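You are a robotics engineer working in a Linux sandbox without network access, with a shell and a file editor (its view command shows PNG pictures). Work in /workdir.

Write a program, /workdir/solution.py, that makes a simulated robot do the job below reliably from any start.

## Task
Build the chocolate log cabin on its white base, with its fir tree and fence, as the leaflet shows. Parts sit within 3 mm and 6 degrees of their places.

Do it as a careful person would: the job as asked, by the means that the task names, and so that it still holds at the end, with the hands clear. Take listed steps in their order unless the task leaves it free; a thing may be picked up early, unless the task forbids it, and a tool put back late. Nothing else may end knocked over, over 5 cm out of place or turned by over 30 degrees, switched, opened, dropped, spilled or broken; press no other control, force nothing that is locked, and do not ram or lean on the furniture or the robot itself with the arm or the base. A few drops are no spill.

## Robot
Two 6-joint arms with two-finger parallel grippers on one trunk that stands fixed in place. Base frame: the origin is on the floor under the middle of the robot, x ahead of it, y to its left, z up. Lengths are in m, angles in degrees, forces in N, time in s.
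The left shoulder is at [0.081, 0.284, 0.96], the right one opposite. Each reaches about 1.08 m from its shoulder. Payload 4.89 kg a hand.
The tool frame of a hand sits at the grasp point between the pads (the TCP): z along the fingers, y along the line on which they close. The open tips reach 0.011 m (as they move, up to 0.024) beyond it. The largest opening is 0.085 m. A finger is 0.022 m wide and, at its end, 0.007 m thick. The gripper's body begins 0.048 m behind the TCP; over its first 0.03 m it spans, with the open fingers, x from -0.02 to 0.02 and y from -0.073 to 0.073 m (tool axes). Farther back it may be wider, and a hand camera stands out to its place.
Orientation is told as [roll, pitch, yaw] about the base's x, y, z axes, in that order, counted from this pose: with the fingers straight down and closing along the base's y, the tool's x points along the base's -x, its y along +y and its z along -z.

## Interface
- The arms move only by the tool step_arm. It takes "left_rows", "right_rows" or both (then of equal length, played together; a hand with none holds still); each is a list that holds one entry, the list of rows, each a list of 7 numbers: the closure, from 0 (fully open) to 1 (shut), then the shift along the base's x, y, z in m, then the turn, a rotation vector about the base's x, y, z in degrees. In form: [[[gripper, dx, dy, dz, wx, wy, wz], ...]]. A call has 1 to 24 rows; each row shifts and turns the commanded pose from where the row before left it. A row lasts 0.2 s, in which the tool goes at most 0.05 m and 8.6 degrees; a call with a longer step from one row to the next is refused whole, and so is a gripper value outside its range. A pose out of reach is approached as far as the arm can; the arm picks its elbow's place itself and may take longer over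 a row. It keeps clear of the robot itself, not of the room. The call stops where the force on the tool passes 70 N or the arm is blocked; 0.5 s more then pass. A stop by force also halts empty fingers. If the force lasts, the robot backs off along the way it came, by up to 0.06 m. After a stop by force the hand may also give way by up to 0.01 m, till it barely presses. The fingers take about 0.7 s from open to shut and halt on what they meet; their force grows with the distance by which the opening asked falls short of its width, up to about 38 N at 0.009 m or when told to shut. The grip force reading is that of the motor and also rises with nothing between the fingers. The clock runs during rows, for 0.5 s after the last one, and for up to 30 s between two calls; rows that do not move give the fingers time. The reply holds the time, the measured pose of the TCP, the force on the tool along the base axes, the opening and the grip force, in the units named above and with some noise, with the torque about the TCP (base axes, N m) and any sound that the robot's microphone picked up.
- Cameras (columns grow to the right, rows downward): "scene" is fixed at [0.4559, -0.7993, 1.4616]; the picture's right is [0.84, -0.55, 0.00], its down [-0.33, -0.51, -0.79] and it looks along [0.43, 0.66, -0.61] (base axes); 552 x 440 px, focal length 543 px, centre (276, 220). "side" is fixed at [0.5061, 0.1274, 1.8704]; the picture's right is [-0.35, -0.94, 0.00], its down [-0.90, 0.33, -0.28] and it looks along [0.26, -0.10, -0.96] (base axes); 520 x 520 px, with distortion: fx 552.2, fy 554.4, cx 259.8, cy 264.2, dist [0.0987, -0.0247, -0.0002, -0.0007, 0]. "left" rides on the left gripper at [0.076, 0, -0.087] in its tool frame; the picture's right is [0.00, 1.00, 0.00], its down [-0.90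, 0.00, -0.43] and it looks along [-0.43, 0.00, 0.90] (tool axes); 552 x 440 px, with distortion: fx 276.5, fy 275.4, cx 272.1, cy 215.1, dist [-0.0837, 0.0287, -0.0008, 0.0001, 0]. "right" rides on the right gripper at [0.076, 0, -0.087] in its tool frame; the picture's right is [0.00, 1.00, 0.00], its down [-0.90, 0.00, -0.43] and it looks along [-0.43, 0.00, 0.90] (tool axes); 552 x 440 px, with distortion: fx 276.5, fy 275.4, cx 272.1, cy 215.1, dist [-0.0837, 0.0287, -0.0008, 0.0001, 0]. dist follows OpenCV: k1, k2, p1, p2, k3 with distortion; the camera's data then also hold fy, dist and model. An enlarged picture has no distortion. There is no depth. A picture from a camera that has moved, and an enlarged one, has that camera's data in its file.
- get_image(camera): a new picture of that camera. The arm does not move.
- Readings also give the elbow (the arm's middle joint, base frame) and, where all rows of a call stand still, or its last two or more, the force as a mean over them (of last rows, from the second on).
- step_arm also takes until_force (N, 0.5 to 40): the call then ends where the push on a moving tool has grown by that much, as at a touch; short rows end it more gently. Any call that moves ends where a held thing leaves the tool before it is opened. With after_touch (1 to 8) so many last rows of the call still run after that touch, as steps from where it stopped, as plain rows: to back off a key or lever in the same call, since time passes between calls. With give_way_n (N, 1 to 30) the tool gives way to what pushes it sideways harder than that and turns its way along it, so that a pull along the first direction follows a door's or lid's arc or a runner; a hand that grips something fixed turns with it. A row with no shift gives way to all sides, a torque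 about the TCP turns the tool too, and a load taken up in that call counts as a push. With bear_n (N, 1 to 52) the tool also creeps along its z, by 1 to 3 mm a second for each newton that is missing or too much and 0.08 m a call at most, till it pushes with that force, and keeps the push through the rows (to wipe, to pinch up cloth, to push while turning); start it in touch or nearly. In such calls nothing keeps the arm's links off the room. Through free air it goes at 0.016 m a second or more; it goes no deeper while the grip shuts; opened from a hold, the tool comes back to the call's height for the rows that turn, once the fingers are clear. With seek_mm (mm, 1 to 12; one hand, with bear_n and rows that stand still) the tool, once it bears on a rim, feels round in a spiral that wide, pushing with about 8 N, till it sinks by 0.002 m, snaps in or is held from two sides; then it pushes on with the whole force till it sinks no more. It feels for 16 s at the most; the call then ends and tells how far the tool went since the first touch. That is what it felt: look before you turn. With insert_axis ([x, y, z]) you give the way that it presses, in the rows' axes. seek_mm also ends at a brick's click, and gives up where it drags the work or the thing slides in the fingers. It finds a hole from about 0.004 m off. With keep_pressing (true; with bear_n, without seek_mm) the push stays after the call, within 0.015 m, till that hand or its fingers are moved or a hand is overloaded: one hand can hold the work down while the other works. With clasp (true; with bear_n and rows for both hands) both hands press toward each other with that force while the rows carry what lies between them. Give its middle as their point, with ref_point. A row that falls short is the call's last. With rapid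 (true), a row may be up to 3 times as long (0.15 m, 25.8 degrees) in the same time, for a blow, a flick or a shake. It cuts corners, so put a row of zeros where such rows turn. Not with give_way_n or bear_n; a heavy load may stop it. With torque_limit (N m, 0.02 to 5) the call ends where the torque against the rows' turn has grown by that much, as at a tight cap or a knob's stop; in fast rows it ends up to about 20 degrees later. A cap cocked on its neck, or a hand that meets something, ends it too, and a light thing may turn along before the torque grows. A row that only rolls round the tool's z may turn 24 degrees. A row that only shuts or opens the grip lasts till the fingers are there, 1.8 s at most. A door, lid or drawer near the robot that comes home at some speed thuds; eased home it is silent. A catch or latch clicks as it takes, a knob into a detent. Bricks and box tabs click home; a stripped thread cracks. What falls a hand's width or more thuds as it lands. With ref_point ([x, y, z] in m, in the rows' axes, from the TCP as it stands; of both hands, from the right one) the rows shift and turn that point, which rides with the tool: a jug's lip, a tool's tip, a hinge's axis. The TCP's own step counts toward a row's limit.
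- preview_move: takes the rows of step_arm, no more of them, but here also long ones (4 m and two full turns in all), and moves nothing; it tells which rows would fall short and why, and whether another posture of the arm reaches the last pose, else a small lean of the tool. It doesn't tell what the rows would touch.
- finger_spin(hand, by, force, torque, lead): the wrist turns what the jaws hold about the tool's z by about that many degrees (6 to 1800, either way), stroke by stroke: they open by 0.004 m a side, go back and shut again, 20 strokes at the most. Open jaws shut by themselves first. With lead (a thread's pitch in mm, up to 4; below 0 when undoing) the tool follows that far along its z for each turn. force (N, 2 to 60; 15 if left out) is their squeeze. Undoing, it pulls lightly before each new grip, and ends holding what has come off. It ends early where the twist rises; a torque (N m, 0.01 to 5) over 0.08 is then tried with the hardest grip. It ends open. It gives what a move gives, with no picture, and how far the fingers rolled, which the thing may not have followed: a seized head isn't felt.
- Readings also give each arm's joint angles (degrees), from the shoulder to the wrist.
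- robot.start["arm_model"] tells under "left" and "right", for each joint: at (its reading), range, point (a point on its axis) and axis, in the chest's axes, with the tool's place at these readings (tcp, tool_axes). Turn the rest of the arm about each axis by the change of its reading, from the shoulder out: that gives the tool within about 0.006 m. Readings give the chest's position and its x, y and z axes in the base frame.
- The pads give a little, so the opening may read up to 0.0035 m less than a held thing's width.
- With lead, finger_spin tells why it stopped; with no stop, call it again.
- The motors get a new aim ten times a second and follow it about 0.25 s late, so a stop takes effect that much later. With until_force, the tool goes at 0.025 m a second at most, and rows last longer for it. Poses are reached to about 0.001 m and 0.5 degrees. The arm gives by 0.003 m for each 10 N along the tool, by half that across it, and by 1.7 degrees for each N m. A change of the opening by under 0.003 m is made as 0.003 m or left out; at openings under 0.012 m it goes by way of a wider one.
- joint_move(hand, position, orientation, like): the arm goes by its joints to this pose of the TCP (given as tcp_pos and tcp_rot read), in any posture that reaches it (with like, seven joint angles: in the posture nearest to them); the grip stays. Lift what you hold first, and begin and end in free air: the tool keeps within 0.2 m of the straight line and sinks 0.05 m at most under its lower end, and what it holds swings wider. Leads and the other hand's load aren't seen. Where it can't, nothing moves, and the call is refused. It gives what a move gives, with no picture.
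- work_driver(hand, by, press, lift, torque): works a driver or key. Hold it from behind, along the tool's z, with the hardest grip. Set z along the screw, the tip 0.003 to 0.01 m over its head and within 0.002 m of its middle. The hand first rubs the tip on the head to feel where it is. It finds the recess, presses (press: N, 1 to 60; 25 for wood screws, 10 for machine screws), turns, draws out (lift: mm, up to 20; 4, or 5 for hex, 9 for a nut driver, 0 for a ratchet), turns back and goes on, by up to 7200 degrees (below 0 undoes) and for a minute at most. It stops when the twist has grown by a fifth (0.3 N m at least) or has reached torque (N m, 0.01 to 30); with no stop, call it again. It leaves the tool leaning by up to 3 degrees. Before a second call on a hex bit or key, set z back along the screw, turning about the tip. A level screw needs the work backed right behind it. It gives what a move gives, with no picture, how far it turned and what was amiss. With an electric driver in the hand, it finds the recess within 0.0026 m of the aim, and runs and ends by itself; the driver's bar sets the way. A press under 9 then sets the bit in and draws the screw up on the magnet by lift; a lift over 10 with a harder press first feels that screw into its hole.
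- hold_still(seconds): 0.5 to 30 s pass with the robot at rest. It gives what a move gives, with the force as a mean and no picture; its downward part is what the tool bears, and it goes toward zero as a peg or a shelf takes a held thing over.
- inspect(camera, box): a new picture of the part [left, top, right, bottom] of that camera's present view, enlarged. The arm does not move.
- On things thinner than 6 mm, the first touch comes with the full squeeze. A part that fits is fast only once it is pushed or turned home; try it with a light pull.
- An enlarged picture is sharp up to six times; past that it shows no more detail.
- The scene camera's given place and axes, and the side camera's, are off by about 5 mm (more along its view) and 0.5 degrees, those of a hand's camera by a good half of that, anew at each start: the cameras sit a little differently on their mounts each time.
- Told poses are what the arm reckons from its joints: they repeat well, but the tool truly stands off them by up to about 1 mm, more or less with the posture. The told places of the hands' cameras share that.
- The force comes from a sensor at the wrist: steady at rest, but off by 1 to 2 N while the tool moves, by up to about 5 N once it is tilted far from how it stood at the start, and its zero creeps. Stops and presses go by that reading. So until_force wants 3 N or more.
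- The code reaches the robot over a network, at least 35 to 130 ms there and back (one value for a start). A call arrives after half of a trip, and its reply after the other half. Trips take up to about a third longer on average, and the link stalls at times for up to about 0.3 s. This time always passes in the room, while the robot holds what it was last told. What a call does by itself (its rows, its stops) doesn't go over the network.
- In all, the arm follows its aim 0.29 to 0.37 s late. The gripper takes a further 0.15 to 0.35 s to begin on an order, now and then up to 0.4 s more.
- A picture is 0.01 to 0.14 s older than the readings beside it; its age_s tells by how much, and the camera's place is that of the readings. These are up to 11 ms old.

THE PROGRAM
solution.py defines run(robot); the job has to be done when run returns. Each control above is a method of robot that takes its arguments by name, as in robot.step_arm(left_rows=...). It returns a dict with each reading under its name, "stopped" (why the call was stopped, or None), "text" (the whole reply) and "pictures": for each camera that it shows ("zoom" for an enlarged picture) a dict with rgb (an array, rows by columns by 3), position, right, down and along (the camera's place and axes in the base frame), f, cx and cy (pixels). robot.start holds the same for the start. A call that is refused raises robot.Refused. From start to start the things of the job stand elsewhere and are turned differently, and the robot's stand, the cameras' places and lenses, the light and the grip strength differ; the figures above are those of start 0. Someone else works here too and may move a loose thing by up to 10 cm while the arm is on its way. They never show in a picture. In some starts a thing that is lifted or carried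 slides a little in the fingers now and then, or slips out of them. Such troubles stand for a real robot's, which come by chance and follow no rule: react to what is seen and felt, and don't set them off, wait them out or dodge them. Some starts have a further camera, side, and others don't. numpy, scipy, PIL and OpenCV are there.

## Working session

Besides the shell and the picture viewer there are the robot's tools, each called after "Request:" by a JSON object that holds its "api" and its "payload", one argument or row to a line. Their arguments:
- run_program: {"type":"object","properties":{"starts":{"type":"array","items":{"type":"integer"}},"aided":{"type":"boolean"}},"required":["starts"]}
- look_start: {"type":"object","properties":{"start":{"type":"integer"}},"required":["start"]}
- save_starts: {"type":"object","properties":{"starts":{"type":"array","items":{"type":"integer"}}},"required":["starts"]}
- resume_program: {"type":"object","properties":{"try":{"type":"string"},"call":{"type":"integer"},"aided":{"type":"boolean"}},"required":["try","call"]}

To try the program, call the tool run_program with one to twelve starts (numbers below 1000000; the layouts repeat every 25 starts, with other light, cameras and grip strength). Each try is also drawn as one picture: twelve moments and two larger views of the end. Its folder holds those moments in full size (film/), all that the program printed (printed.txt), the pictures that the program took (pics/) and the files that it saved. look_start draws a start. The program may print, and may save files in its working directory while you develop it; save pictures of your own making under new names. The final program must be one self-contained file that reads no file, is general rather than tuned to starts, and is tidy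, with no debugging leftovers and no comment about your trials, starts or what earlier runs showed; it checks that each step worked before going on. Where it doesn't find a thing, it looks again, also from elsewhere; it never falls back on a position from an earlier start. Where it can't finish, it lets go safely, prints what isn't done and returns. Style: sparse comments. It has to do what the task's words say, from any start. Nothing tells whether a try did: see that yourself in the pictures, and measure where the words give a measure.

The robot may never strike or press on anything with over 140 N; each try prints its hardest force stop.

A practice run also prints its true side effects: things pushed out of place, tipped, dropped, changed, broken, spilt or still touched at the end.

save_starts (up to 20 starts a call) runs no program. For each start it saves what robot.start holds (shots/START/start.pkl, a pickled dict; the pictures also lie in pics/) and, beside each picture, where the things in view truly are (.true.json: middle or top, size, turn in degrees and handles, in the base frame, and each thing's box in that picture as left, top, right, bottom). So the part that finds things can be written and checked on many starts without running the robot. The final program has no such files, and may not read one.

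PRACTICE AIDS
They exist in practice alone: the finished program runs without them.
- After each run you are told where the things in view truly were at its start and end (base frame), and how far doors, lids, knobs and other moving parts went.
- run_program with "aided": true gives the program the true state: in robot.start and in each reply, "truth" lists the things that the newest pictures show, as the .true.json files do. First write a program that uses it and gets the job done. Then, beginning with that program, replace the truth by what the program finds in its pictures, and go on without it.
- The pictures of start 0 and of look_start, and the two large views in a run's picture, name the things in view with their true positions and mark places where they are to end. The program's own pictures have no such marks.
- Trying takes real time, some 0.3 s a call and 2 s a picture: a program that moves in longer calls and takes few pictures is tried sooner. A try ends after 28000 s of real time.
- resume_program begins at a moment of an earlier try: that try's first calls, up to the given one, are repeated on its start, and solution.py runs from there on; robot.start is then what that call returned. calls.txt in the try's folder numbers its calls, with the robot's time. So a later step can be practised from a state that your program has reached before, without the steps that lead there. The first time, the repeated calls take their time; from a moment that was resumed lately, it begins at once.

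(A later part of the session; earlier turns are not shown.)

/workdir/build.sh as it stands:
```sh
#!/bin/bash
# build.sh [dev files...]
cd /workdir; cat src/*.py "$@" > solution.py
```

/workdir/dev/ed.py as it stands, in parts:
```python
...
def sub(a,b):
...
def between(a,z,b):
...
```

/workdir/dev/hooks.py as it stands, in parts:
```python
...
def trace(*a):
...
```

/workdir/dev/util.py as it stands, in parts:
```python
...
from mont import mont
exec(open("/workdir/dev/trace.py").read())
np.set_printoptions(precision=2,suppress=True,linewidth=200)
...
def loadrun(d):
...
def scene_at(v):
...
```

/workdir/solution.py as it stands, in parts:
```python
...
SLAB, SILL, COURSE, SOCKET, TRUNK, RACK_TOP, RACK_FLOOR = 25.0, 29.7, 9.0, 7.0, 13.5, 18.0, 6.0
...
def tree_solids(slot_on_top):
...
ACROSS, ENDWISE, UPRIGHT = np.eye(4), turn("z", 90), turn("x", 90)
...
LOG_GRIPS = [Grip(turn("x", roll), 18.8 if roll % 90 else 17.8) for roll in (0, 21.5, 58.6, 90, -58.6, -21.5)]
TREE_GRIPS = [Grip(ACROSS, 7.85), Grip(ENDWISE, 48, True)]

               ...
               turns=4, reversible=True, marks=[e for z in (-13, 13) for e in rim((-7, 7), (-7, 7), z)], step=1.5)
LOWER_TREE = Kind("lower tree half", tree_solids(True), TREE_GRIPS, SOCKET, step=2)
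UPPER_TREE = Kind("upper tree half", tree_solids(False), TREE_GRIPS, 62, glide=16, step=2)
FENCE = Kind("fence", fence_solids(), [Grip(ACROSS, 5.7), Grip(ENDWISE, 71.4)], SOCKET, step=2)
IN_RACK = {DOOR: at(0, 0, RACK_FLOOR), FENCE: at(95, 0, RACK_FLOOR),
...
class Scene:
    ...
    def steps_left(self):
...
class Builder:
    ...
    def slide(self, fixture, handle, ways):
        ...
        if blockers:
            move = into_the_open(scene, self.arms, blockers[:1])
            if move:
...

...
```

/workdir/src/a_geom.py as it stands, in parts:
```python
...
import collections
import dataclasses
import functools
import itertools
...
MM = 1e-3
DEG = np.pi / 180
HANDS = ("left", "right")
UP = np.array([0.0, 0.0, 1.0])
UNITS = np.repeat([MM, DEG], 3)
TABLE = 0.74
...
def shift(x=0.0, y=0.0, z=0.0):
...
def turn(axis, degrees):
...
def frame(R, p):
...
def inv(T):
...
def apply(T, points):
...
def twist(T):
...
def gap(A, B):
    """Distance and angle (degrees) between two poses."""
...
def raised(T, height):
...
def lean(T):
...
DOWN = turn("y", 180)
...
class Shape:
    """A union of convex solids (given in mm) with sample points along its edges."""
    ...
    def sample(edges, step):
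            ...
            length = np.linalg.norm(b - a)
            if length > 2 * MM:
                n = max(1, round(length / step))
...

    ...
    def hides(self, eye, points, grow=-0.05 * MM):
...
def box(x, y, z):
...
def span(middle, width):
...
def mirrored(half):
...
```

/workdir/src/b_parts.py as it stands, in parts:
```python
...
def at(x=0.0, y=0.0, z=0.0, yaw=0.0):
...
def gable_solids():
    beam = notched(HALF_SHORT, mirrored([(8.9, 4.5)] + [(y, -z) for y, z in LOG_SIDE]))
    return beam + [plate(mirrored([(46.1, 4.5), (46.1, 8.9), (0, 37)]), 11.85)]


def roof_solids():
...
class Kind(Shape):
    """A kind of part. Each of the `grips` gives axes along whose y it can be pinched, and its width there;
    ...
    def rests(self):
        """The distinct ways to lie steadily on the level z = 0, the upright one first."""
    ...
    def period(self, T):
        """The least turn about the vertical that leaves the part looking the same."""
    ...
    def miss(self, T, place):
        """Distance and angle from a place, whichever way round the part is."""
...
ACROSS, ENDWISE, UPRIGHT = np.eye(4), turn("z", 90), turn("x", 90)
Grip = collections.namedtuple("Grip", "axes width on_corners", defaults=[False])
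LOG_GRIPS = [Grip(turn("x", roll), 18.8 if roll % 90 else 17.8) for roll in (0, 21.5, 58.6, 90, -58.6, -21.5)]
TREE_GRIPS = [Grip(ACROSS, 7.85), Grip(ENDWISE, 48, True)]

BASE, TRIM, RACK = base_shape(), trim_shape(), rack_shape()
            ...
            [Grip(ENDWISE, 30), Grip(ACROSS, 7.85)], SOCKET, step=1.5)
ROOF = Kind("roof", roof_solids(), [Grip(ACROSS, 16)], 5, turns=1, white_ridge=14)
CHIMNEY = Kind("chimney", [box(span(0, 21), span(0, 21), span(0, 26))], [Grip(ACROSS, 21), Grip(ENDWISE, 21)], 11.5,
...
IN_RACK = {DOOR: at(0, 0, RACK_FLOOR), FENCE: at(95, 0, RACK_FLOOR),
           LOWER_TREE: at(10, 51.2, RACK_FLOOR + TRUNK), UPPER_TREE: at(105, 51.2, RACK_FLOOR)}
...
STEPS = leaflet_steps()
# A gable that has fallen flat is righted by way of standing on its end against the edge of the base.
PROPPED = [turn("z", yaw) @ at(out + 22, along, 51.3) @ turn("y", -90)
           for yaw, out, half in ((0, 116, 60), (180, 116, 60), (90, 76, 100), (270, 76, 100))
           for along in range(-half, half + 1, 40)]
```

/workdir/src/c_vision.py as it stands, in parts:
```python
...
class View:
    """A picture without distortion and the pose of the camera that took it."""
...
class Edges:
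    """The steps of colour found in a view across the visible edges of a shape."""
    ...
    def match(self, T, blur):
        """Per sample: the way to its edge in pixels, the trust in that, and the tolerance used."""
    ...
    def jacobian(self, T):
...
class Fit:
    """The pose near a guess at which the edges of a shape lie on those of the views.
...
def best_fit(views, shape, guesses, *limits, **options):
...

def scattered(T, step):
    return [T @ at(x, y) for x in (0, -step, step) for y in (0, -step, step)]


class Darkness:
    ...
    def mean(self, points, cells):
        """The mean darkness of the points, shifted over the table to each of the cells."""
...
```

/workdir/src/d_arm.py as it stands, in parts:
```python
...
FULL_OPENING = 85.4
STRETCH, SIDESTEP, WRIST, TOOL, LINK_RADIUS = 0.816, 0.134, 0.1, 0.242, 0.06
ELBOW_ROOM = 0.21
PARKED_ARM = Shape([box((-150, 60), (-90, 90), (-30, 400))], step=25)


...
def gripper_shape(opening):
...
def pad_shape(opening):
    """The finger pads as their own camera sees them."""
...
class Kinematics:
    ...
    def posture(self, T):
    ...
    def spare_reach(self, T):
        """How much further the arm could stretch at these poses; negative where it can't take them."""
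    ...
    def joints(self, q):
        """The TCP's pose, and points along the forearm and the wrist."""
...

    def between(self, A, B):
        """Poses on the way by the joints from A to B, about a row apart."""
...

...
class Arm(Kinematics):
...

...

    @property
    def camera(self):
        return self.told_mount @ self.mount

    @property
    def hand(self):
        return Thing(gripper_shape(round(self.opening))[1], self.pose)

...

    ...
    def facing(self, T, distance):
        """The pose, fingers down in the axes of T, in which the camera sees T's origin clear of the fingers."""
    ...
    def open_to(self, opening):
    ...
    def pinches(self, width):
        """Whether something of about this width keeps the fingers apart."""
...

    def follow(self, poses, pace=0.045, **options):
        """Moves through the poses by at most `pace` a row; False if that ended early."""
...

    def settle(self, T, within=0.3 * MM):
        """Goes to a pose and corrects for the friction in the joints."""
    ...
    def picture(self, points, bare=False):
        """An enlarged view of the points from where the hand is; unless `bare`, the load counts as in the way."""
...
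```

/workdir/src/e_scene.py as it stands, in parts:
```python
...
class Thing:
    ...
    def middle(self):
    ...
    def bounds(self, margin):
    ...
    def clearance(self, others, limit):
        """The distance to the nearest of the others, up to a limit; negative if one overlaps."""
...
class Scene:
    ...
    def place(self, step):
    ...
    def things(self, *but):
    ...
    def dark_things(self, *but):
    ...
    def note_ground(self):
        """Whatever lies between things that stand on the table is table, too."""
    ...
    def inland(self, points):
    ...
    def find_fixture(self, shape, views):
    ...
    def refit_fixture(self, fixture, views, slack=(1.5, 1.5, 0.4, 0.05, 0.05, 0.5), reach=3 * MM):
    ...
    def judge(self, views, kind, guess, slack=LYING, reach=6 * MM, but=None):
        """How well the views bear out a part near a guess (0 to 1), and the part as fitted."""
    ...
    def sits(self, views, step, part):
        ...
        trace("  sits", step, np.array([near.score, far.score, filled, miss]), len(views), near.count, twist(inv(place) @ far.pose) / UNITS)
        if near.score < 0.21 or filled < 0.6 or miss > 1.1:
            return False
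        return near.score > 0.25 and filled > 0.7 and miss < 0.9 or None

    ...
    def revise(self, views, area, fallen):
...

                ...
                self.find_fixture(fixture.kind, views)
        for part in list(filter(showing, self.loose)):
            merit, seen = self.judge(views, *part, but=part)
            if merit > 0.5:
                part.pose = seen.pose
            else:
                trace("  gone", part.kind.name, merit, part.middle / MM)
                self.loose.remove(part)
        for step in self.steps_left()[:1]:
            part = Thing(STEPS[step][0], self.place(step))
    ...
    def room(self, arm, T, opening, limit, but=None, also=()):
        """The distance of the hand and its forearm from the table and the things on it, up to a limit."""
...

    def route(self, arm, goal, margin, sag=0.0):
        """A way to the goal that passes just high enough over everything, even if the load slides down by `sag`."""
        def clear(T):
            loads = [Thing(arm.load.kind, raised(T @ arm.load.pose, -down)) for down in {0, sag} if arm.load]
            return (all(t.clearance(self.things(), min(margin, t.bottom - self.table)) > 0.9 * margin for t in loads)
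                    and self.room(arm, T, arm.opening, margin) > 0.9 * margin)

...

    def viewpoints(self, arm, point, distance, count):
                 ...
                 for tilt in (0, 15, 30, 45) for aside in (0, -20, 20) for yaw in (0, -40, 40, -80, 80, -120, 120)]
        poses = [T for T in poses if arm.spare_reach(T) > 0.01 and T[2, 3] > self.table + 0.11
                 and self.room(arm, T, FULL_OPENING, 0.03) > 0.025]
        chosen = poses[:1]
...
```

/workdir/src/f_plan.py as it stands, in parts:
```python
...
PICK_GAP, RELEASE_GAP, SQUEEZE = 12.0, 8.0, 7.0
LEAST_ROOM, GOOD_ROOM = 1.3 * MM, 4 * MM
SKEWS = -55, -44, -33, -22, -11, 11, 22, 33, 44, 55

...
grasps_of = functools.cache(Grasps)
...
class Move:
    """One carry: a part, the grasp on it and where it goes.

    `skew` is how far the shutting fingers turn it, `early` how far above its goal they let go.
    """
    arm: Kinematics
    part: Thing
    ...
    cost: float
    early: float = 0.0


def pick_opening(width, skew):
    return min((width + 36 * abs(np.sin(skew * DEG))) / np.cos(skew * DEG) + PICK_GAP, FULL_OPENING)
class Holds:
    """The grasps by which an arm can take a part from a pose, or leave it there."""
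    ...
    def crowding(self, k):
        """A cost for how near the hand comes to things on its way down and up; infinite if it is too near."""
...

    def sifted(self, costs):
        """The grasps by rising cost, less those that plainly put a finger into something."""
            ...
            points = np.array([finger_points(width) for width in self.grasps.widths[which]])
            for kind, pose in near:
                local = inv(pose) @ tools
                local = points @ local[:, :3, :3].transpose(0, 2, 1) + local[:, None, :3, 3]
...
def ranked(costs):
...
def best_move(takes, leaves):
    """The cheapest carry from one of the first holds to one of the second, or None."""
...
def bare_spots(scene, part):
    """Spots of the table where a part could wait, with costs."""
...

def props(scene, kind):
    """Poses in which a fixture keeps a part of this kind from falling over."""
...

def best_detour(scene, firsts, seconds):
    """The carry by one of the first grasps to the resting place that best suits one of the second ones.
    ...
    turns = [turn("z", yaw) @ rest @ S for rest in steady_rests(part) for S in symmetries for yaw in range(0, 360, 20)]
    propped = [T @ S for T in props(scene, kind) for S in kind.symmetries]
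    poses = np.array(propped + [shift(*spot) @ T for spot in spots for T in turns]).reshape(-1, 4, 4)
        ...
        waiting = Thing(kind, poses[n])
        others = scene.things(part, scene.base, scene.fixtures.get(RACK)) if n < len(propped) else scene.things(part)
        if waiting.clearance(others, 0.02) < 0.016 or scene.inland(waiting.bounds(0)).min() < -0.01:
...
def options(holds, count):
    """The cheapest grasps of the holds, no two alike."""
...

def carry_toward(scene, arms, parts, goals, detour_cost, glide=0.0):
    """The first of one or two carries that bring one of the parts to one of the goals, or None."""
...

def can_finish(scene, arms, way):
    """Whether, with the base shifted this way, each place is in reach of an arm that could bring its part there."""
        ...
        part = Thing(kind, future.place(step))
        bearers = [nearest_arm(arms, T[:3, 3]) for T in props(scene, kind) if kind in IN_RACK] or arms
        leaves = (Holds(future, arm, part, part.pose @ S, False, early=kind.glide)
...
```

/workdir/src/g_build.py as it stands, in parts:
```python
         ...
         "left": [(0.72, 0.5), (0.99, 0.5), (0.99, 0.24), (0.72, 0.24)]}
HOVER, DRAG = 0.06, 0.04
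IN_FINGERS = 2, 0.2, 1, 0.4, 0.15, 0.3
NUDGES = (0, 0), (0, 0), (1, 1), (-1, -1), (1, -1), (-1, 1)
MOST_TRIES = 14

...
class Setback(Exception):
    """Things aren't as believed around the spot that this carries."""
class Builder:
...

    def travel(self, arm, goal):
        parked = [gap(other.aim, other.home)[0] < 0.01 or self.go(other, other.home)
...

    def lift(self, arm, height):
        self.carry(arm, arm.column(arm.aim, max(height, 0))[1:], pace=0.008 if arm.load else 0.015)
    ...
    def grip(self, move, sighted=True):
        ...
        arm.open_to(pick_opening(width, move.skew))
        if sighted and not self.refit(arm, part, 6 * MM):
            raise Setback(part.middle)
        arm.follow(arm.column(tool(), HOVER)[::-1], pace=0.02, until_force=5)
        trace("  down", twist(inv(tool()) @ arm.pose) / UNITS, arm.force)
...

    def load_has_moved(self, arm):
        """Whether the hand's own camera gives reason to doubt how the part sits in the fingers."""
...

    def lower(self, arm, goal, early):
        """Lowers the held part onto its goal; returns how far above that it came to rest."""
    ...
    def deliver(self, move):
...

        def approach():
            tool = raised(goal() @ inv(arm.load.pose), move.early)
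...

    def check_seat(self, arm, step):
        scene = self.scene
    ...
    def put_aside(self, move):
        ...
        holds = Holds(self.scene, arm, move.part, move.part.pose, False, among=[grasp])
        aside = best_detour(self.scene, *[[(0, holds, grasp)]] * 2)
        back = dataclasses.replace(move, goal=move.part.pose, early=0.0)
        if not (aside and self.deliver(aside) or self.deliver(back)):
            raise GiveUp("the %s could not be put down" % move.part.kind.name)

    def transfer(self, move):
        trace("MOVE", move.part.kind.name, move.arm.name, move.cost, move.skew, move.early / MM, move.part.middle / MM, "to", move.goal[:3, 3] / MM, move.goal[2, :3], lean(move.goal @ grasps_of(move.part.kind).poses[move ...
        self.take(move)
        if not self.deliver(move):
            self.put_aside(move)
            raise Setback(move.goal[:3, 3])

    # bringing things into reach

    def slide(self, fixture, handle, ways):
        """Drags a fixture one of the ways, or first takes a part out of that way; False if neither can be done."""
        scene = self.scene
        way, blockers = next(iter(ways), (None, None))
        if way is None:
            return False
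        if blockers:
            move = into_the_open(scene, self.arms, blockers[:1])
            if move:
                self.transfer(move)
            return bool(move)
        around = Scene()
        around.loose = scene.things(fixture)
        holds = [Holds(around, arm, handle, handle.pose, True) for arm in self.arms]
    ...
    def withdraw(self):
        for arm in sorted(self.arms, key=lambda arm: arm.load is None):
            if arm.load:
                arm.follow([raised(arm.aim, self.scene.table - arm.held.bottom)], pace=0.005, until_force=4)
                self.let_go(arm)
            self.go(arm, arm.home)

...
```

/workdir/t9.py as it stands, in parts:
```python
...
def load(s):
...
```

View /workdir/tmp/a.png

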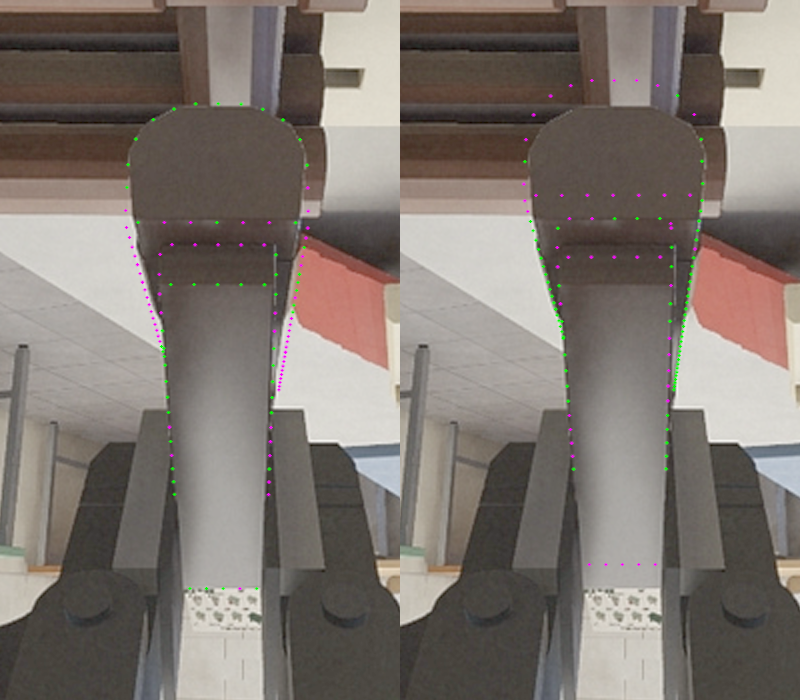

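```bash
cd /workdir && cat > t35.py <<'E'
from dev.util import *
import os
if not os.path.exists('tmp/loads.pkl'):
    out=[]
    for r in sorted(os.listdir('runs')):
        if r[:3] not in('012','013','014'): continue
        idx=[int(l.split(']')[0].split('p')[-1]) for l in open(f'runs/{r}/trace.txt') if '   load ' in l]
        P=pickle.load(open(f'runs/{r}/pics.pkl','rb')); cnt=collections.Counter()
        for i in idx:
            cnt[P[i]['load'][0]]+=1
            if cnt[P[i]['load'][0]]<=(4 if 'log' in P[i]['load'][0] or 'gable' in P[i]['load'][0] else 2): out.append((r,i,P[i]))
    pickle.dump(out,open('tmp/loads.pkl','wb'))
def prof(v,k,T,slides):
    sc=[]
    for s in slides:
        P=raised(T,-s*MM); e=Edges(v,k,P,2*MM)
        if not e.count: sc.append(0); continue
        w=(e.jacobian(P)[:,:3]@P[2,:3]/e.scale)**2
        sc.append(e.match(P,0.5*MM)[1]@w/(w.sum()+.3))
    return np.array(sc)
S=np.arange(-2,38,.5); R=collections.defaultdict(list)
for r,i,p in pickle.load(open('tmp/loads.pkl','rb')):
    p['rgb']=cv2.imdecode(p['rgb'],1); v=View(p,p['mount'],[(gripper_shape(round(p['opening']))[1],p['tool'])])
    k=KINDS[p['load'][0]]; T=p['tool']@p['load'][1]; sc=prof(v,k,T,S); b=sc.argmax()
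    second=sc[abs(S-S[b])>3].max(); tips=p['tool']@at(z=17)
    rot=[prof(v,k,tips@turn('y',a)@inv(tips)@T,S[::2]).max() for a in (-10,10)]
    R[k.name].append((S[b],sc[b],second,*rot))
    if abs(S[b])>1.6 or sc[b]<.25 or second>sc[b]-.05: print(r,i,k.name,round(lean(p['tool'])),np.array(R[k.name][-1][:3]),round(sc[abs(S)<1.6].max(),2))
for n,a in R.items(): a=np.array(a); print(n,len(a),'med',np.median(a,0),'p10',np.percentile(a[:,:2],10,0),'p90',np.percentile(a,90,0))
E
OMP_NUM_THREADS=1 python t35.py
```

```text
012_start18 105 gable 9 [4.5  0.67 0.39] 0.24
012_start18 134 roof 0 [2.   0.54 0.09] 0.51
012_start18 163 fence 1 [3.5  0.49 0.27] 0.28
012_start8 134 roof 9 [2.5  0.43 0.32] 0.4
013_start0 109 gable 1 [6.5  0.69 0.41] 0.07
013_start0 136 roof 0 [2.   0.6  0.11] 0.57
013_start0 151 lower tree half 1 [6.5  0.28 0.27] 0.23
013_start1 101 gable 8 [-1.    0.41  0.36] 0.41
013_start1 149 lower tree half 9 [25.    0.35  0.3 ] 0.25
013_start1 150 lower tree half 9 [33.5   0.14  0.12] 0.02
013_start2 144 roof 0 [4.   0.61 0.2 ] 0.15
013_start2 157 lower tree half 0 [15.5   0.48  0.28] 0.19
013_start2 158 lower tree half 2 [16.    0.4   0.31] 0.26
013_start23 186 upper tree half 9 [0.5  0.2  0.15] 0.2
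013_start23 187 upper tree half 9 [-0.5   0.24  0.17] 0.24
013_start4 140 chimney 0 [-2.    0.57  0.25] 0.46
013_start9 146 roof 0 [2.   0.52 0.1 ] 0.51
014_start0 111 gable 9 [2.   0.6  0.38] 0.36
014_start17 102 gable 0 [5.   0.7  0.39] 0.09
long log 56 med [0.   0.51 0.23 0.31 0.14] p10 [-0.25  0.42] p90 [0.5  0.6  0.27 0.35 0.18]
short log 56 med [0.   0.56 0.22 0.28 0.22] p10 [-0.25  0.46] p90 [0.5  0.64 0.25 0.33 0.28]
gable 51 med [0.   0.65 0.31 0.35 0.41] p10 [-0.5   0.48] p90 [1.   0.74 0.4  0.46 0.5 ]
door 21 med [0.   0.7  0.3  0.36 0.39] p10 [0.   0.57] p90 [0.   0.81 0.38 0.38 0.43]
roof 19 med [0.5  0.57 0.14 0.2  0.16] p10 [-0.5  0.5] p90 [2.1  0.64 0.21 0.27 0.25]
chimney 18 med [0.   0.72 0.3  0.4  0.5 ] p10 [-0.65  0.61] p90 [0.   0.82 0.36 0.45 0.55]
lower tree half 18 med [0.   0.49 0.23 0.23 0.29] p10 [0.   0.33] p90 [18.7   0.61  0.28  0.3   0.35]
upper tree half 12 med [0.   0.55 0.2  0.19 0.44] p10 [-0.5   0.25] p90 [0.5  0.6  0.33 0.34 0.49]
fence 12 med [0.   0.53 0.27 0.38 0.32] p10 [-0.45  0.49] p90 [0.   0.59 0.35 0.43 0.36]
```

```bash
cd /workdir && cp -r src tmp/src_014 && cat dev/ed.py && cat > tmp/e1.py <<'E'
import sys; sys.path.insert(0,'/workdir/dev')
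from ed import *
sub("if length > 2 * MM:","if length > min(step, 2 * MM):")
between("# A gable that has fallen flat is righted","for along in range(-half, half + 1, 40)]\n","@@")
E
python tmp/e1.py; tail -5 src/b_parts.py; cat dev/trace.py
```

```text
import glob
def sub(a,b):
    fs=[f for f in glob.glob('/workdir/src/*.py') if a in open(f).read()]
    assert len(fs)==1 and open(fs[0]).read().count(a)==1,(fs,a)
    s=open(fs[0]).read(); open(fs[0],'w').write(s.replace(a,b))
def between(a,z,b):
    "replace from a up to (not including) z"
    fs=[f for f in glob.glob('/workdir/src/*.py') if a in open(f).read()]
    assert len(fs)==1 and open(fs[0]).read().count(a)==1,(fs,a)
    s=open(fs[0]).read(); i=s.index(a); j=s.index(z,i+1) if z else len(s); open(fs[0],'w').write(s[:i]+b+s[j:])
                    (LOWER_TREE, tree), (UPPER_TREE, tree @ turn("z", 90)), (FENCE, at(66, -52, SLAB - SOCKET))]


STEPS = leaflet_steps()
@@for along in range(-half, half + 1, 40)]
def trace(*a):
    print(*[np.round(x,2) if isinstance(x,(float,np.floating,np.ndarray)) else x for x in a])
```

```bash
cd /workdir && cat > tmp/e1.py <<'E'
import sys; sys.path.insert(0,'/workdir/dev')
from ed import *
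sub("@@for along in range(-half, half + 1, 40)]\n","")
sub('''ROOF = Kind("roof", roof_solids(), [Grip(ACROSS, 16)], 5, turns=1, white_ridge=14)''',
'''ROOF = Kind("roof", roof_solids(), ROOF_GRIPS, 5, turns=1, white_ridge=14)''')
sub('''TREE_GRIPS = [''','''ROOF_GRIPS = [Grip(ACROSS, 16)] + [Grip(at(z=6.3) @ turn("x", roll), 5.2) for roll in (-58.4, 58.4)]
TREE_GRIPS = [''')
sub("mirrored([(8.9, 4.5)] + [(y, -z)","mirrored([(8.5, 4.5)] + [(y, -z)")

# arm
sub('''PARKED_ARM = Shape([box((-150, 60), (-90, 90), (-30, 400))], step=25)
''','''PARKED_ARM = Shape([box((-150, 60), (-90, 90), (-30, 400))], step=25)
''')
sub('''    def between(self, A, B):''','''    def body(self, T, opening):
        """The hand, the wrist and the forearm at a pose, as things to keep clear of."""
        links, cube = self.joints(self.posture(T))[1], np.array(box(*[span(0, 2 * LINK_RADIUS)] * 3))
        solids = [np.vstack([links[i] + cube, links[j] + cube]) / MM for i, j in ((0, 8), (9, 12), (13, 15))]
        return [Thing(Shape(solids, step=40), np.eye(4)), Thing(gripper_shape(round(opening))[0], T)]

    def between(self, A, B):''')
sub('''    def follow(self, poses, pace=0.045''','''    def keeps_hold(self):
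        """Whether the load is still between the fingers, which close in on it if it has slid to a thinner place."""
        if not self.pinches(self.load_width):
            if self.opening < self.load_width:
                self.open_to(0)
            self.load_width = self.opening
        return self.opening > 3

    def follow(self, poses, pace=0.045''')
sub('''    @property
    def held(self):''','''    @property
    def parked(self):
        return gap(self.aim, self.home)[0] < 0.01

    @property
    def held(self):''')

# vision
sub('''def scattered(T, step):''','''def height_match(view, shape, T):
    """How well the view bears out those edges of a shape that tell its height."""
    edges = Edges(view, shape, T, 2 * MM)
    if not edges.count:
        return 0.0
    weights = (edges.jacobian(T)[:, :3] @ T[2, :3] / edges.scale) ** 2
    return edges.match(T, 0.5 * MM)[1] @ weights / (weights.sum() + 0.3)


def scattered(T, step):''')

# scene
sub('''        if near.score < 0.21 or filled < 0.6 or miss > 1.1:
            return False
        return near.score > 0.25 and filled > 0.7 and miss < 0.9 or None''','''        if near.score < 0.21 or near.score + filled < 0.85 or miss > 1.1:
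            return False
        return near.score > 0.25 and near.score + filled > 0.97 and miss < 0.9 or None''')
sub('''        for part in list(filter(showing, self.loose)):
            merit, seen = self.judge(views, *part, but=part)
            if merit > 0.5:
                part.pose = seen.pose
            else:
''','''        for part in list(filter(showing, self.loose)):
            if (part.middle[:2] != np.clip(part.middle[:2], *area)).any():
                continue
            merit, seen = self.judge(views, *part, but=part)
            if merit > 0.5:
                part.pose = seen.pose
            elif merit < 0.3 or part.kind.miss(seen.pose, part.pose)[0] > 3 * MM:
''')
sub('''    def route(self, arm, goal, margin, sag=0.0):''','''    def roomy(self, arm, T, also=()):
        return arm.spare_reach(T) > 0.01 and self.room(arm, T, FULL_OPENING, 0.03, also=also) > 0.025

    def route(self, arm, goal, also, margin, sag=0.0):''')
sub('''            return (all(t.clearance(self.things(), min(margin, t.bottom - self.table)) > 0.9 * margin for t in loads)
                    and self.room(arm, T, arm.opening, margin) > 0.9 * margin)''','''            return (all(t.clearance(self.things(), min(margin, t.bottom - self.table)) > 0.9 * margin for t in loads)
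                    and self.room(arm, T, arm.opening, margin, also=also) > 0.9 * margin)''')
sub('''        poses = [T for T in poses if arm.spare_reach(T) > 0.01 and T[2, 3] > self.table + 0.11
                 and self.room(arm, T, FULL_OPENING, 0.03) > 0.025]''','''        poses = [T for T in poses if T[2, 3] > self.table + 0.11 and self.roomy(arm, T)]''')

# planner
sub('''SKEWS = -55''','''HOVER, BACK_OFF = 0.06, 0.08
SKEWS = -55''')
sub('''    `skew` is how far the shutting fingers turn it, `early` how far above its goal they let go.
''','''    `skew` is how far the shutting fingers turn it, `early` how far above its goal they let go.
    With `then`, the goal is in the air, where the other hand takes the part over for that carry.
''')
sub('''    early: float = 0.0

''','''    early: float = 0.0
    then: "Move" = None

''')
sub('''    def sifted(self, costs):''','''    def sifted(self, costs, also=()):''')
sub("            for kind, pose in near:\n","            for kind, pose in [*also, *near]:\n")
between("def props(scene, kind):","def best_detour",'''def slots(scene, kind):
    """The part's pose in the rack, if it has one."""
    return [scene.fixtures[RACK].pose @ IN_RACK[kind]] if kind in IN_RACK and RACK in scene.fixtures else []


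def steady_rests(part):
    """The ways a part may be left on the table: as it lies, or upright unless it needs the rack for that."""
    kind = part.kind
    return [rest for rest in kind.rests if (lean(rest) > 80 or kind not in IN_RACK)
            and max(rest[2, 2], abs(rest[2, :3] @ part.pose[2, :3])) > 0.97]


''')
sub("propped = [T @ S for T in props(scene, kind)","propped = [T @ S for T in slots(scene, kind)")
sub("scene.things(part, scene.base, scene.fixtures.get(RACK)) if n < len(propped) else scene.things(part)","scene.things(part, scene.fixtures[RACK]) if n < len(propped) else scene.things(part)")
between("def carry_toward(scene","def can_finish",'''def leaving(scene, arms, part, goals, glide=0.0):
    return [Holds(scene, arm, part, goal @ S, False, early=early)
            for arm in arms for goal in goals for S in part.kind.symmetries for early in {0, glide / 2, glide}]


def carry_toward(scene, arms, parts, leaves, detour_cost=99):
    """The first of one or two carries that bring one of the parts to where it is to be left, or None."""
    takes = [Holds(scene, arm, part, part.pose, True) for arm in arms for part in parts]
    direct = best_move(takes, leaves)
    if direct and direct.cost < takes[0].grasps.costs.min() + detour_cost:
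        return direct
    seconds = options(leaves, 30 if all(lean(part.pose) < 10 for part in parts) else 150)
    if not seconds or direct and direct.cost < seconds[0][0] + detour_cost:
        return direct
    takes += [Holds(scene, t.arm, t.part, t.pose, True, skew) for t in takes for skew in SKEWS
              if t.part.clearance(scene.things(t.part), 3 * MM) > 2 * MM]
    firsts = options(sorted(takes, key=lambda t: (t.costs + t.grasps.costs).min())[:8], 30)
    for part in dict.fromkeys(take.part for _, take, _ in firsts):
        detour = best_detour(scene, [first for first in firsts if first[1].part is part], seconds)
        if detour:
            return detour
    return direct


def open_places(scene, kind, rest):
    """Roomy places between the arms where a part could rest this way."""
    spots, costs = bare_spots(scene, None)
    waiting = (Thing(kind, shift(*spots[n]) @ turn("z", yaw) @ rest)
               for n in ranked(costs + 8 * np.linalg.norm(spots - [0.6, 0, TABLE], axis=1))
               for yaw in np.arange(0, kind.period(rest), 45))
    places = (t.pose for t in waiting if t.clearance(scene.things(), 0.02) > 0.016 and t.clearance([scene.base], 1) > 0.055)
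    return list(itertools.islice(places, round(kind.period(rest) / 45)))


def into_the_open(scene, arms, part, rest):
    return carry_toward(scene, arms, [part], leaving(scene, arms, part, open_places(scene, part.kind, rest)))


def stages(scene):
    """Points in the air between the arms, the lowest and the farthest from the table's edge first."""
    points = np.array(box(np.arange(0.62, 0.87, 0.06), np.arange(-0.18, 0.25, 0.06), scene.table + np.array([0.14, 0.2, 0.26])))
    return points[ranked(points[:, 2] + 0.15 * abs(points[:, 1]) - 1.5 * np.minimum(scene.inland(points), 0.08))]


def meeting(scene, arms, kind, grasps):
    """A pose of a part in the air at which the arms, each from its own side, can both take their grasps on it."""
    turns = np.array([frame(R, -R @ kind.middle) for R in Rotation.random(4000, 0).as_matrix()])
    costs = sum((turns @ G)[:, :3, 2] @ [-0.2, -0.7 * arm.side, 0.7] for arm, G in zip(arms, grasps))
    turns = turns[ranked(costs)[:300]]
    for point in stages(scene):
        poses = shift(*point) @ turns
        stands = [(arm, poses @ G @ shift(z=-back)) for arm, G in zip(arms, grasps) for back in (0, BACK_OFF)]
        for n in np.flatnonzero(np.min([arm.spare_reach(T) for arm, T in stands], axis=0) > 0.02)[:8]:
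            if (Thing(kind, poses[n]).clearance(scene.things(), 0.05) > 0.04
                    and all(scene.roomy(arm, T[n]) for arm, T in stands)):
                return poses[n]
    return None


def by_both_hands(scene, arms, part, leaves):
    """The carry by which one hand brings a part up to the other, which can leave it by one of the holds; or None."""
    kind, grasps, pairs = part.kind, grasps_of(part.kind), []

    def hands(k, T=np.eye(4)):
        return [Thing(gripper_shape(round(opening))[0], T @ grasps.poses[k])
                for opening in (grasps.widths[k], pick_opening(grasps.widths[k], 0))]

    for cost, take, k in options([Holds(scene, arm, part, part.pose, True) for arm in arms], 24):
        apart = np.arccos(np.clip(grasps.poses[:, :3, 2] @ grasps.poses[k, :3, 2], -1, 1)) / DEG
        seconds = [(leave.costs + grasps.costs + ((apart - 95) / 15) ** 2, leave) for leave in leaves if leave.arm is not take.arm]
        for costs, leave in sorted(seconds, key=lambda second: second[0].min())[:4]:
            fitting = (j for j in itertools.islice(leave.sifted(costs, hands(k, leave.pose)), 150)
                       if all(hand.clearance(hands(k), 0.01) > GOOD_ROOM for hand in hands(j)) and leave.crowding(j) < np.inf)
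            pairs += [(cost + costs[j] + leave.crowding(j), take, k, leave, j) for j in itertools.islice(fitting, 1)]
    for cost, take, k, leave, j in sorted(pairs, key=lambda pair: pair[0]):
        pose = meeting(scene, (take.arm, leave.arm), kind, grasps.poses[[k, j]])
        if pose is not None:
            then = Move(leave.arm, part, j, 0, raised(leave.pose, -leave.early), cost, leave.early)
            return Move(take.arm, part, k, 0, pose, cost, then=then)
    return None


def plan(scene, arms, parts, place, detour_cost):
    """The next carry that brings one of the parts toward the place, if need be by righting it first; or None."""
    kind = parts[0].kind
    leaves = leaving(scene, arms, parts[0], [place], kind.glide)
    move = carry_toward(scene, arms, parts, leaves, detour_cost)
    for part in parts:
        if not move and (lean(part.pose) > 10 or part.pose[2, 2] < 0):
            upright = slots(scene, kind) if kind in IN_RACK else open_places(scene, kind, kind.rests[0])
            upright = leaving(scene, arms, part, upright)
            lying = max(kind.rests, key=lambda rest: max(rest[2, :3] @ S[:3, :3] @ part.pose[2, :3] for S in kind.symmetries))
            move = (carry_toward(scene, arms, [part], upright)
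                    or by_both_hands(scene, arms, part, upright + leaves * (kind in IN_RACK))
                    or into_the_open(scene, arms, part, lying))
    return move


def showing(scene, arm, viewer):
    """A pose in which an arm holds its load before bare table, and two poses from which the other looks at it."""
    found = []
    for point in stages(scene):
        T = shift(*point) @ DOWN
        load = Thing(arm.load.kind, T @ arm.load.pose)
        poses = [viewer.facing(shift(*point - 0.03 * UP) @ turn("z", yaw) @ turn("x", 55 * viewer.side), 0.34) for yaw in (-28, 28)]
        if load.clearance(scene.things(), 0.06) > 0.05 and scene.roomy(arm, T) and all(scene.roomy(viewer, V) for V in poses):
            clutter = 0
            for V in poses:
                eye = (V @ viewer.camera)[:3, 3]
                rays = np.vstack([load.bounds(0.015), apply(load.pose, load.kind.dark_points[::5])]) - eye
                behind = eye + rays * (scene.table - eye[2]) / rays[:, 2:]
                clutter += np.any([kind.hides(apply(inv(P), eye), apply(inv(P), behind)) for kind, P in scene.dark_things()], 0).mean()
            found.append((clutter + len(found) / 100, T, poses))
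    return min(found, key=lambda entry: entry[0], default=(0, None, []))[1:]


''')
sub("for T in props(scene, kind) if kind in IN_RACK] or arms","for T in slots(scene, kind)] or arms")

# builder
between("HOVER, DRAG = 0.06","MOST_TRIES",'''SLIDES = np.arange(-2, 38, 0.5) * MM
NUDGES = (0, 0), (0, 0), (0, 0), (1, 1), (-1, -1), (1, -1), (-1, 1)
''')
between("    def travel(self, arm, goal):","    def lift(self",'''    def other(self, arm):
        return self.arms[arm is self.arms[0]]

    def travel(self, arm, goal):
        other = self.other(arm)
        return (other.parked or self.go(other, other.home)) and self.go(arm, goal)

    def go(self, arm, goal):
        other = self.other(arm)
        also = [] if other.parked else other.body(other.pose, other.opening) + ([other.held] if other.load else [])
        for _ in range(2):
            way = self.scene.route(arm, goal, also, 0.016, arm.sag) or self.scene.route(arm, goal, also, 2 * MM)
            if way and self.carry(arm, way):
                return True
            trace("  NOT ARRIVED", bool(way), twist(inv(goal) @ arm.pose) / UNITS, arm.force)
            self.lift(arm, 0.02)
        return False

    def carry(self, arm, poses, **options):
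        """Follows the poses and makes sure that what the hand held is still in it."""
        arrived = arm.follow(poses, **options)
        if arm.load and not arm.keeps_hold():
            trace("  SLIPPED", arm.held.middle / MM, arm.opening, arm.grip_force)
            self.lose_track(arm)
        return arrived

    def lose_track(self, arm):
        lost, arm.load = arm.held, None
        self.fallen.add(lost.kind)
        raise Setback(lost.middle)

''')
sub('''        if sighted and not self.refit(arm, part, 6 * MM):
            raise Setback(part.middle)''','''        if sighted and not self.refit(arm, part, 6 * MM):
            self.scene.loose.remove(part)
            raise Setback(part.middle)''')
between("    def load_has_moved(self, arm):","    def lower(self",'''    def sight_load(self, arm):
        """Notes how far the held part has slid down; False if the hand's camera shows that it has moved otherwise."""
        (kind, T), view = arm.held, arm.picture(arm.held.bounds(0.012), bare=True)
        scores = np.array([height_match(view, kind, raised(T, -slide)) for slide in SLIDES])
        slide = SLIDES[scores.argmax()]
        trace("  load", slide / MM, scores.max(), scores[abs(SLIDES - slide) > 3 * MM].max(), arm.opening)
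        if abs(slide) < 1.2 * MM:
            return scores.max() > 0.25
        if scores.max() < max(0.4, scores[abs(SLIDES - slide) > 3 * MM].max() + 0.12) or slide > 9 * MM:
            return False
        arm.load.pose = inv(arm.pose) @ raised(T, -slide)
        return True

    def measure_load(self, arm):
        """Shows the held part to the other hand's camera to find how it sits in the fingers; False if that fails."""
        viewer, views = self.other(arm), []
        stage, poses = showing(self.scene, arm, viewer)
        for T in poses if poses and self.travel(arm, stage) else []:
            if self.go(viewer, T):
                view = viewer.picture(apply(arm.pose, box((-0.07, 0.07), [0], (-0.02, 0.1))))
                knuckles = Thing(Shape([box((-15, 15), span(0, arm.opening + 20), (-40, 0))]), arm.pose)
                pads = Fit([view], pad_shape(arm.opening), arm.pose, (1.5, 0.5, 1.5, 0.1, 0.1, 0.1), 3 * MM, [arm.held, knuckles])
                trace("  pads", pads.score, pads.count, twist(inv(arm.pose) @ pads.pose)[:3] / MM)
                if pads.score > 0.25:
                    view.pose = arm.pose @ inv(pads.pose) @ view.pose
                view.blockers.append(arm.hand)
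                views.append(view)
        tips = arm.pose @ at(z=17)
        guesses = [tips @ turn("y", pitch) @ at(z=down) @ inv(tips) @ arm.held.pose
                   for pitch in range(-150, 151, 15) for down in range(0, 36, 7)]
        fit = best_fit(views, arm.load.kind, guesses, (6, 0.2, 6, 1, 10, 1), 7 * MM, about=tips)
        trace("  MEASURE", fit.score, fit.count, twist(inv(tips) @ fit.pose @ inv(arm.held.pose) @ tips) / UNITS)
        if fit.score > 0.22:
            arm.load.pose = inv(arm.pose) @ fit.pose
        return fit.score > 0.22

    def hand_over(self, move):
        """Passes the held part to the other hand; False if the first one still has it."""
        giver, taker, grasps = move.arm, move.then.arm, grasps_of(move.part.kind)
        grasp, width = grasps.poses[move.then.grasp], grasps.widths[move.then.grasp]
        known = self.sight_load(giver) or self.measure_load(giver)
        if not (known and self.travel(giver, move.goal @ inv(giver.load.pose)) and self.sight_load(giver)):
            return False
        tool = giver.held.pose @ grasp
        taker.open_to(pick_opening(width, 0))
        if not self.go(taker, tool @ shift(z=-BACK_OFF)):
            return False
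        if taker.follow([tool], pace=0.02, until_force=5):
            taker.open_to(width - SQUEEZE)
        trace("  HANDOVER", twist(inv(tool) @ taker.pose) / UNITS, taker.opening - width, taker.force)
        if taker.pinches(width):
            taker.load, taker.load_width = Thing(move.part.kind, inv(grasp)), taker.opening
            giver.load = None
        free = giver if taker.load else taker
        free.open_to(pick_opening(giver.opening if taker.load else width, 0))
        free.follow([free.aim @ shift(z=-BACK_OFF)], pace=0.01)
        return free is giver

''')
between("        def approach():","    def check_seat",'''        def feasible():
            tool = raised(goal() @ inv(arm.load.pose), move.early)
            return arm.spare_reach(tool) > 0 and scene.room(arm, tool, arm.opening + RELEASE_GAP, MM) > -MM

        def approach():
            return feasible() and self.travel(arm, above(0.015 + arm.sag))

        measured = False
        for attempt, nudge in enumerate(NUDGES):
            if not (attempt or approach()):
                return False
            if (not self.sight_load(arm) or attempt == 2) and not measured:
                measured = self.measure_load(arm)
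                if not (measured and approach()):
                    return False
                self.sight_load(arm)
            if fixture and not scene.refit_fixture(fixture, [arm.picture(fixture.bounds(5 * MM))]):
                scene.find_fixture(fixture.kind, self.look_around(fixture.bounds(0.1), 0.42, 3, arm))
                if not approach():
                    return False
                continue
            if (feasible() and arm.settle(at(*nudge) @ above(2 * MM))
                    and self.lower(arm, at(*nudge) @ goal(), move.early) < (kind.glide + 2 * MM if fixture else 6 * MM)):
                self.let_go(arm)
                if step is None:
                    scene.loose.append(Thing(kind, goal(), lean(goal()) > 10))
                else:
                    self.check_seat(arm, step)
                return True
            self.lift(arm, above(0.02)[2, 3] - arm.aim[2, 3])
        return False

''')
between("        aside = best_detour(self.scene","    # bringing things",'''        aside = best_detour(self.scene, *[[(0, holds, grasp)]] * 2)
        if not (aside and self.deliver(aside)):
            self.lay_down(arm)

    def lay_down(self, arm):
        """Leaves the held part on bare table, however it hangs in the fingers."""
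        spots, costs = bare_spots(self.scene, None)
        poses = (shift(*spots[n] + 0.17 * UP) @ DOWN
                 for n in ranked(costs + 8 * np.linalg.norm(spots - [0.75, 0, TABLE], axis=1)))
        any(self.travel(arm, T) for T in itertools.islice((T for T in poses if self.scene.roomy(arm, T)), 3))
        trace("  LAY DOWN", arm.pose[:3, 3] / MM)
        self.carry(arm, [raised(arm.aim, self.scene.table + 0.028 - arm.aim[2, 3])], pace=0.005, until_force=4)
        self.fallen.add(arm.load.kind)
        self.let_go(arm)
        raise Setback(arm.pose[:3, 3])

    def transfer(self, move):
        trace("MOVE", move.part.kind.name, move.arm.name, move.cost, move.skew, move.early / MM, move.part.middle / MM, "to", move.goal[:3, 3] / MM, move.goal[2, :3], lean(move.goal @ grasps_of(move.part.kind).poses[move.grasp]), grasps_of(move.part.kind).widths[move.grasp])
        self.take(move)
        if move.then and not self.hand_over(move):
            self.lay_down(move.arm)
        move = move.then or move
        if not self.deliver(move):
            self.put_aside(move)
            raise Setback(move.goal[:3, 3])

''')
between("            if arm.load:\n                arm.follow([raised(arm.aim, self.scene.table","            self.go(arm, arm.home)",'''            if arm.load:
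                with contextlib.suppress(Setback):
                    self.lay_down(arm)
''')
sub("import dataclasses\n","import contextlib\nimport dataclasses\n")
E
python tmp/e1.py && cat > t36.py <<'E'
from dev.util import *
import time
# offline: plan the recovery of fallen parts
r,i=sys.argv[1].split(':'); V=loadrun(r); v=V[int(i)]
st=pickle.load(open(f"shots/{r.split('start')[1]}/start.pkl",'rb'))
class R: start=st
arms=[Arm(R,n) for n in HANDS]
rng=np.random.default_rng(int(sys.argv[2]))
for step in map(int,sys.argv[3:]):
    S=scene_at(v); S.note_ground(); S.ground=np.vstack([S.ground,[[.68,.4],[1.05,.5]]]); kind=STEPS[step][0]
    S.built={s:Thing(STEPS[s][0],S.place(s)) for s in range(step)}; later=[k for k,_ in STEPS[step+1:]]
    S.loose=[t for t in S.loose if t.kind in later and t.kind is not kind]
    for rest in kind.rests[1:]:
        if kind in IN_RACK and abs(rest[2,1])<.9: continue
        while True:
            part=Thing(kind,shift(rng.uniform(.68,.98),rng.uniform(-.45,.1 if kind in IN_RACK else .4),S.table)@turn('z',rng.uniform(0,360))@rest)
            if part.clearance(S.things(),.01)>.004: break
        S.loose.append(part); log=[]; t=time.time(); start=part.middle
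        for n in range(5):
            m=plan(S,arms,[part],S.place(step),22)
            if not m: log.append('NONE'); break
            g=grasps_of(kind); log.append(f"{m.arm.name[0]} w{g.widths[m.grasp]} t{lean(part.pose@g.poses[m.grasp]):.0f}>{lean(m.goal@g.poses[m.grasp]):.0f} c{m.cost:.0f}")
            if m.then: log[-1]+=f" AIR{(m.goal[:3,3]*100).round()} w{g.widths[m.then.grasp]} t{lean(m.goal@g.poses[m.then.grasp]):.0f}>{lean(m.then.goal@g.poses[m.then.grasp]):.0f}"; m=m.then
            part.pose=m.goal
            if kind.miss(m.goal,S.place(step))[0]<MM: log.append('OK'); break
        S.loose.remove(part); print(kind.name,rest[2,:3],(start[:2]*100).round(),' | '.join(log),round(time.time()-t),'s',flush=True)
E
OMP_NUM_THREADS=1 timeout 570 python t36.py 014_start2:98 0 11 12 13 14 > tmp/o1 2>&1 & OMP_NUM_THREADS=1 timeout 570 python t36.py 014_start2:98 0 15 16 17 9 > tmp/o2 2>&1; wait; cat tmp/o1 tmp/o2
```

```text
gable [ 0.    1.   -0.09] [68. 23.] r w45.9 t5>54 c43 AIR[74. -7. 87.] w11.85 t57>18 | l w11.85 t9>9 c7 | OK 19 s
gable [-0.52  0.   -0.85] [85. 17.] r w17.8 t32>38 c16 AIR[ 80. -13.  88.] w11.85 t61>18 | l w11.85 t9>9 c7 | OK 18 s
door [0. 1. 0.] [96. -3.] r w30.0 t54>36 c44 | OK 6 s
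roof [-1.  0.  0.] [70. 28.] l w16.0 t54>36 c18 | OK 2 s
roof [1. 0. 0.] [80. 32.] l w16.0 t54>36 c21 | l w16.0 t0>0 c9 | OK 5 s
roof [ 0.08 -0.67 -0.74] [73. 27.] l w5.2 t17>72 c49 AIR[ 74. -16.  86.] w16.0 t50>0 | r w16.0 t0>0 c9 | OK 27 s
roof [ 0.08  0.67 -0.74] [76. 27.] l w5.2 t17>60 c49 AIR[ 74. -15.  86.] w16.0 t61>0 | r w16.0 t0>0 c9 | OK 35 s
roof [ 0.11  0.   -0.99] [74. 35.] NONE 8 s
chimney [0. 1. 0.] [81. 36.] l w21.0 t36>54 c14 | OK 1 s
lower tree half [-0. -1.  0.] [96.  2.] l w48.0 t54>54 c59 | l w48.0 t9>50 c34 AIR[ 74. -16.  87.] w7.85 t53>0 | r w7.85 t0>0 c5 | OK 18 s
upper tree half [0. 1. 0.] [ 78. -25.] r w48.0 t54>36 c53 | OK 20 s
fence [0. 1. 0.] [96. -6.] NONE 17 s
long log [0.   0.52 0.85] [83. 31.] l w18.8 t13>47 c46 AIR[74.  0. 88.] w17.8 t67>54 | l w17.8 t9>9 c10 | OK 16 s
long log [-0.   -0.83  0.56] [71. 26.] r w18.8 t3>70 c30 AIR[74.  6. 88.] w17.8 t54>0 | l w17.8 t9>9 c10 | OK 15 s
long log [1. 0. 0.] [75. 30.] l w17.8 t45>45 c18 | OK 1 s
long log [-0. -1.  0.] [74. 35.] l w17.8 t0>55 c24 AIR[74.  0. 88.] w17.8 t49>18 | l w17.8 t9>9 c10 | OK 19 s
```

```bash
cd /workdir && cat > tmp/e1.py <<'E'
import sys; sys.path.insert(0,'/workdir/dev')
from ed import *
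sub("TREE_GRIPS = [Grip(ACROSS, 7.85), Grip(ENDWISE, 48, True)]","TREE_GRIPS = [Grip(ACROSS, 7.85), Grip(ENDWISE, 48, True), Grip(ENDWISE, 34, True), Grip(UPRIGHT, 75.7, True)]\nFENCE_GRIPS = [Grip(ACROSS, 5.7), Grip(ENDWISE, 71.4), Grip(at(z=4.85) @ UPRIGHT, 19.5)]")
sub("[Grip(ACROSS, 5.7), Grip(ENDWISE, 71.4)], SOCKET","FENCE_GRIPS, SOCKET")
sub("tree_solids(True), TREE_GRIPS,","tree_solids(True), TREE_GRIPS + [Grip(ENDWISE, 30)],")
sub("move = into_the_open(scene, self.arms, blockers[:1])","move = into_the_open(scene, self.arms, blockers[0], blockers[0].kind.rests[0])")
E
python tmp/e1.py; cat > dev/drop.py <<'E'


_step=Arm.step; _dropped=set(); _rng=[]
DROP_P=lambda k: 0.08 if 'log' in k.name else 0.35
def _dstep(self,rows,**o):
    b=_ST['b']
    if not _rng: _rng.append(np.random.default_rng(int(abs(self.lens['cx'])*1e3)))
    if self.load and len(rows)>6 and not o and b.scene.steps_left():
        s=b.scene.steps_left()[0]
        if s not in _dropped:
            _dropped.add(s)
            if _rng[0].random()<DROP_P(self.load.kind):
                k=int(_rng[0].integers(0,len(rows)-1)); c=max(0,1-(self.opening+12)/FULL_OPENING)
                trace('DROP',self.load.kind.name,k,len(rows))
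                rr=[[self.closure if i<k else c,*map(float,r)] for i,r in enumerate(rows[:k+4])]
                self.robot.step_arm(**{self.name+'_rows':[rr]}); _step(self,np.zeros((4,6))); return 'dropped'
    return _step(self,rows,**o)
Arm.step=_dstep
E
./build.sh dev/hooks.py dev/drop.py; python -c "
import solution as s,time
for k,_ in s.STEPS[10:]:
    t=time.time(); g=s.grasps_of(k); print(k.name,len(g.costs),{w:round(g.costs[g.widths==w].min()) for w in set(g.widths)},round(time.time()-t,1))"; python -m pyflakes solution.py 2>/dev/null | head
```

```text
gable 53508 {np.float64(17.8): 6, np.float64(11.85): 5, np.float64(45.9): 24} 0.3
gable 53508 {np.float64(17.8): 6, np.float64(11.85): 5, np.float64(45.9): 24} 0.0
door 90172 {np.float64(30.0): 6, np.float64(7.85): 5} 0.2
roof 59774 {np.float64(16.0): 8, np.float64(5.2): 18} 2.4
chimney 103704 {np.float64(21.0): 6} 0.2
lower tree half 84728 {np.float64(34.0): 24, np.float64(7.85): 5, np.float64(75.7): 24, np.float64(48.0): 24, np.float64(30.0): 18} 0.8Traceback (most recent call last):
  File "<string>", line 4, in <module>
    t=time.time(); g=s.grasps_of(k); print(k.name,len(g.costs),{w:round(g.costs[g.widths==w].min()) for w in set(g.widths)},round(time.time()-t,1))
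                     ~~~~~~~~~~~^^^
  File "/workdir/solution.py", line 1215, in __init__
    tips, spots, costs = self.patches(face @ tool[:3, ::2] / MM, bulge @ tool[:3, ::2] / MM, kind.radius / MM / 15)
                         ~~~~~~~~~~~~^^^^^^^^^^^^^^^^^^^^^^^^^^^^^^^^^^^^^^^^^^^^^^^^^^^^^^^^^^^^^^^^^^^^^^^^^^^^^^
  File "/workdir/solution.py", line 1227, in patches
    across, along = np.arange(-15, 16) * step, np.arange(face[:, 1].min(), face[:, 1].max() + 16, 1.25)
                                                         ~~~~~~~~~~~~~~^^
    return umr_minimum(a, axis, None, out, keepdims, initial, where)
ValueError: zero-size array to reduction operation minimum which has no identity
```

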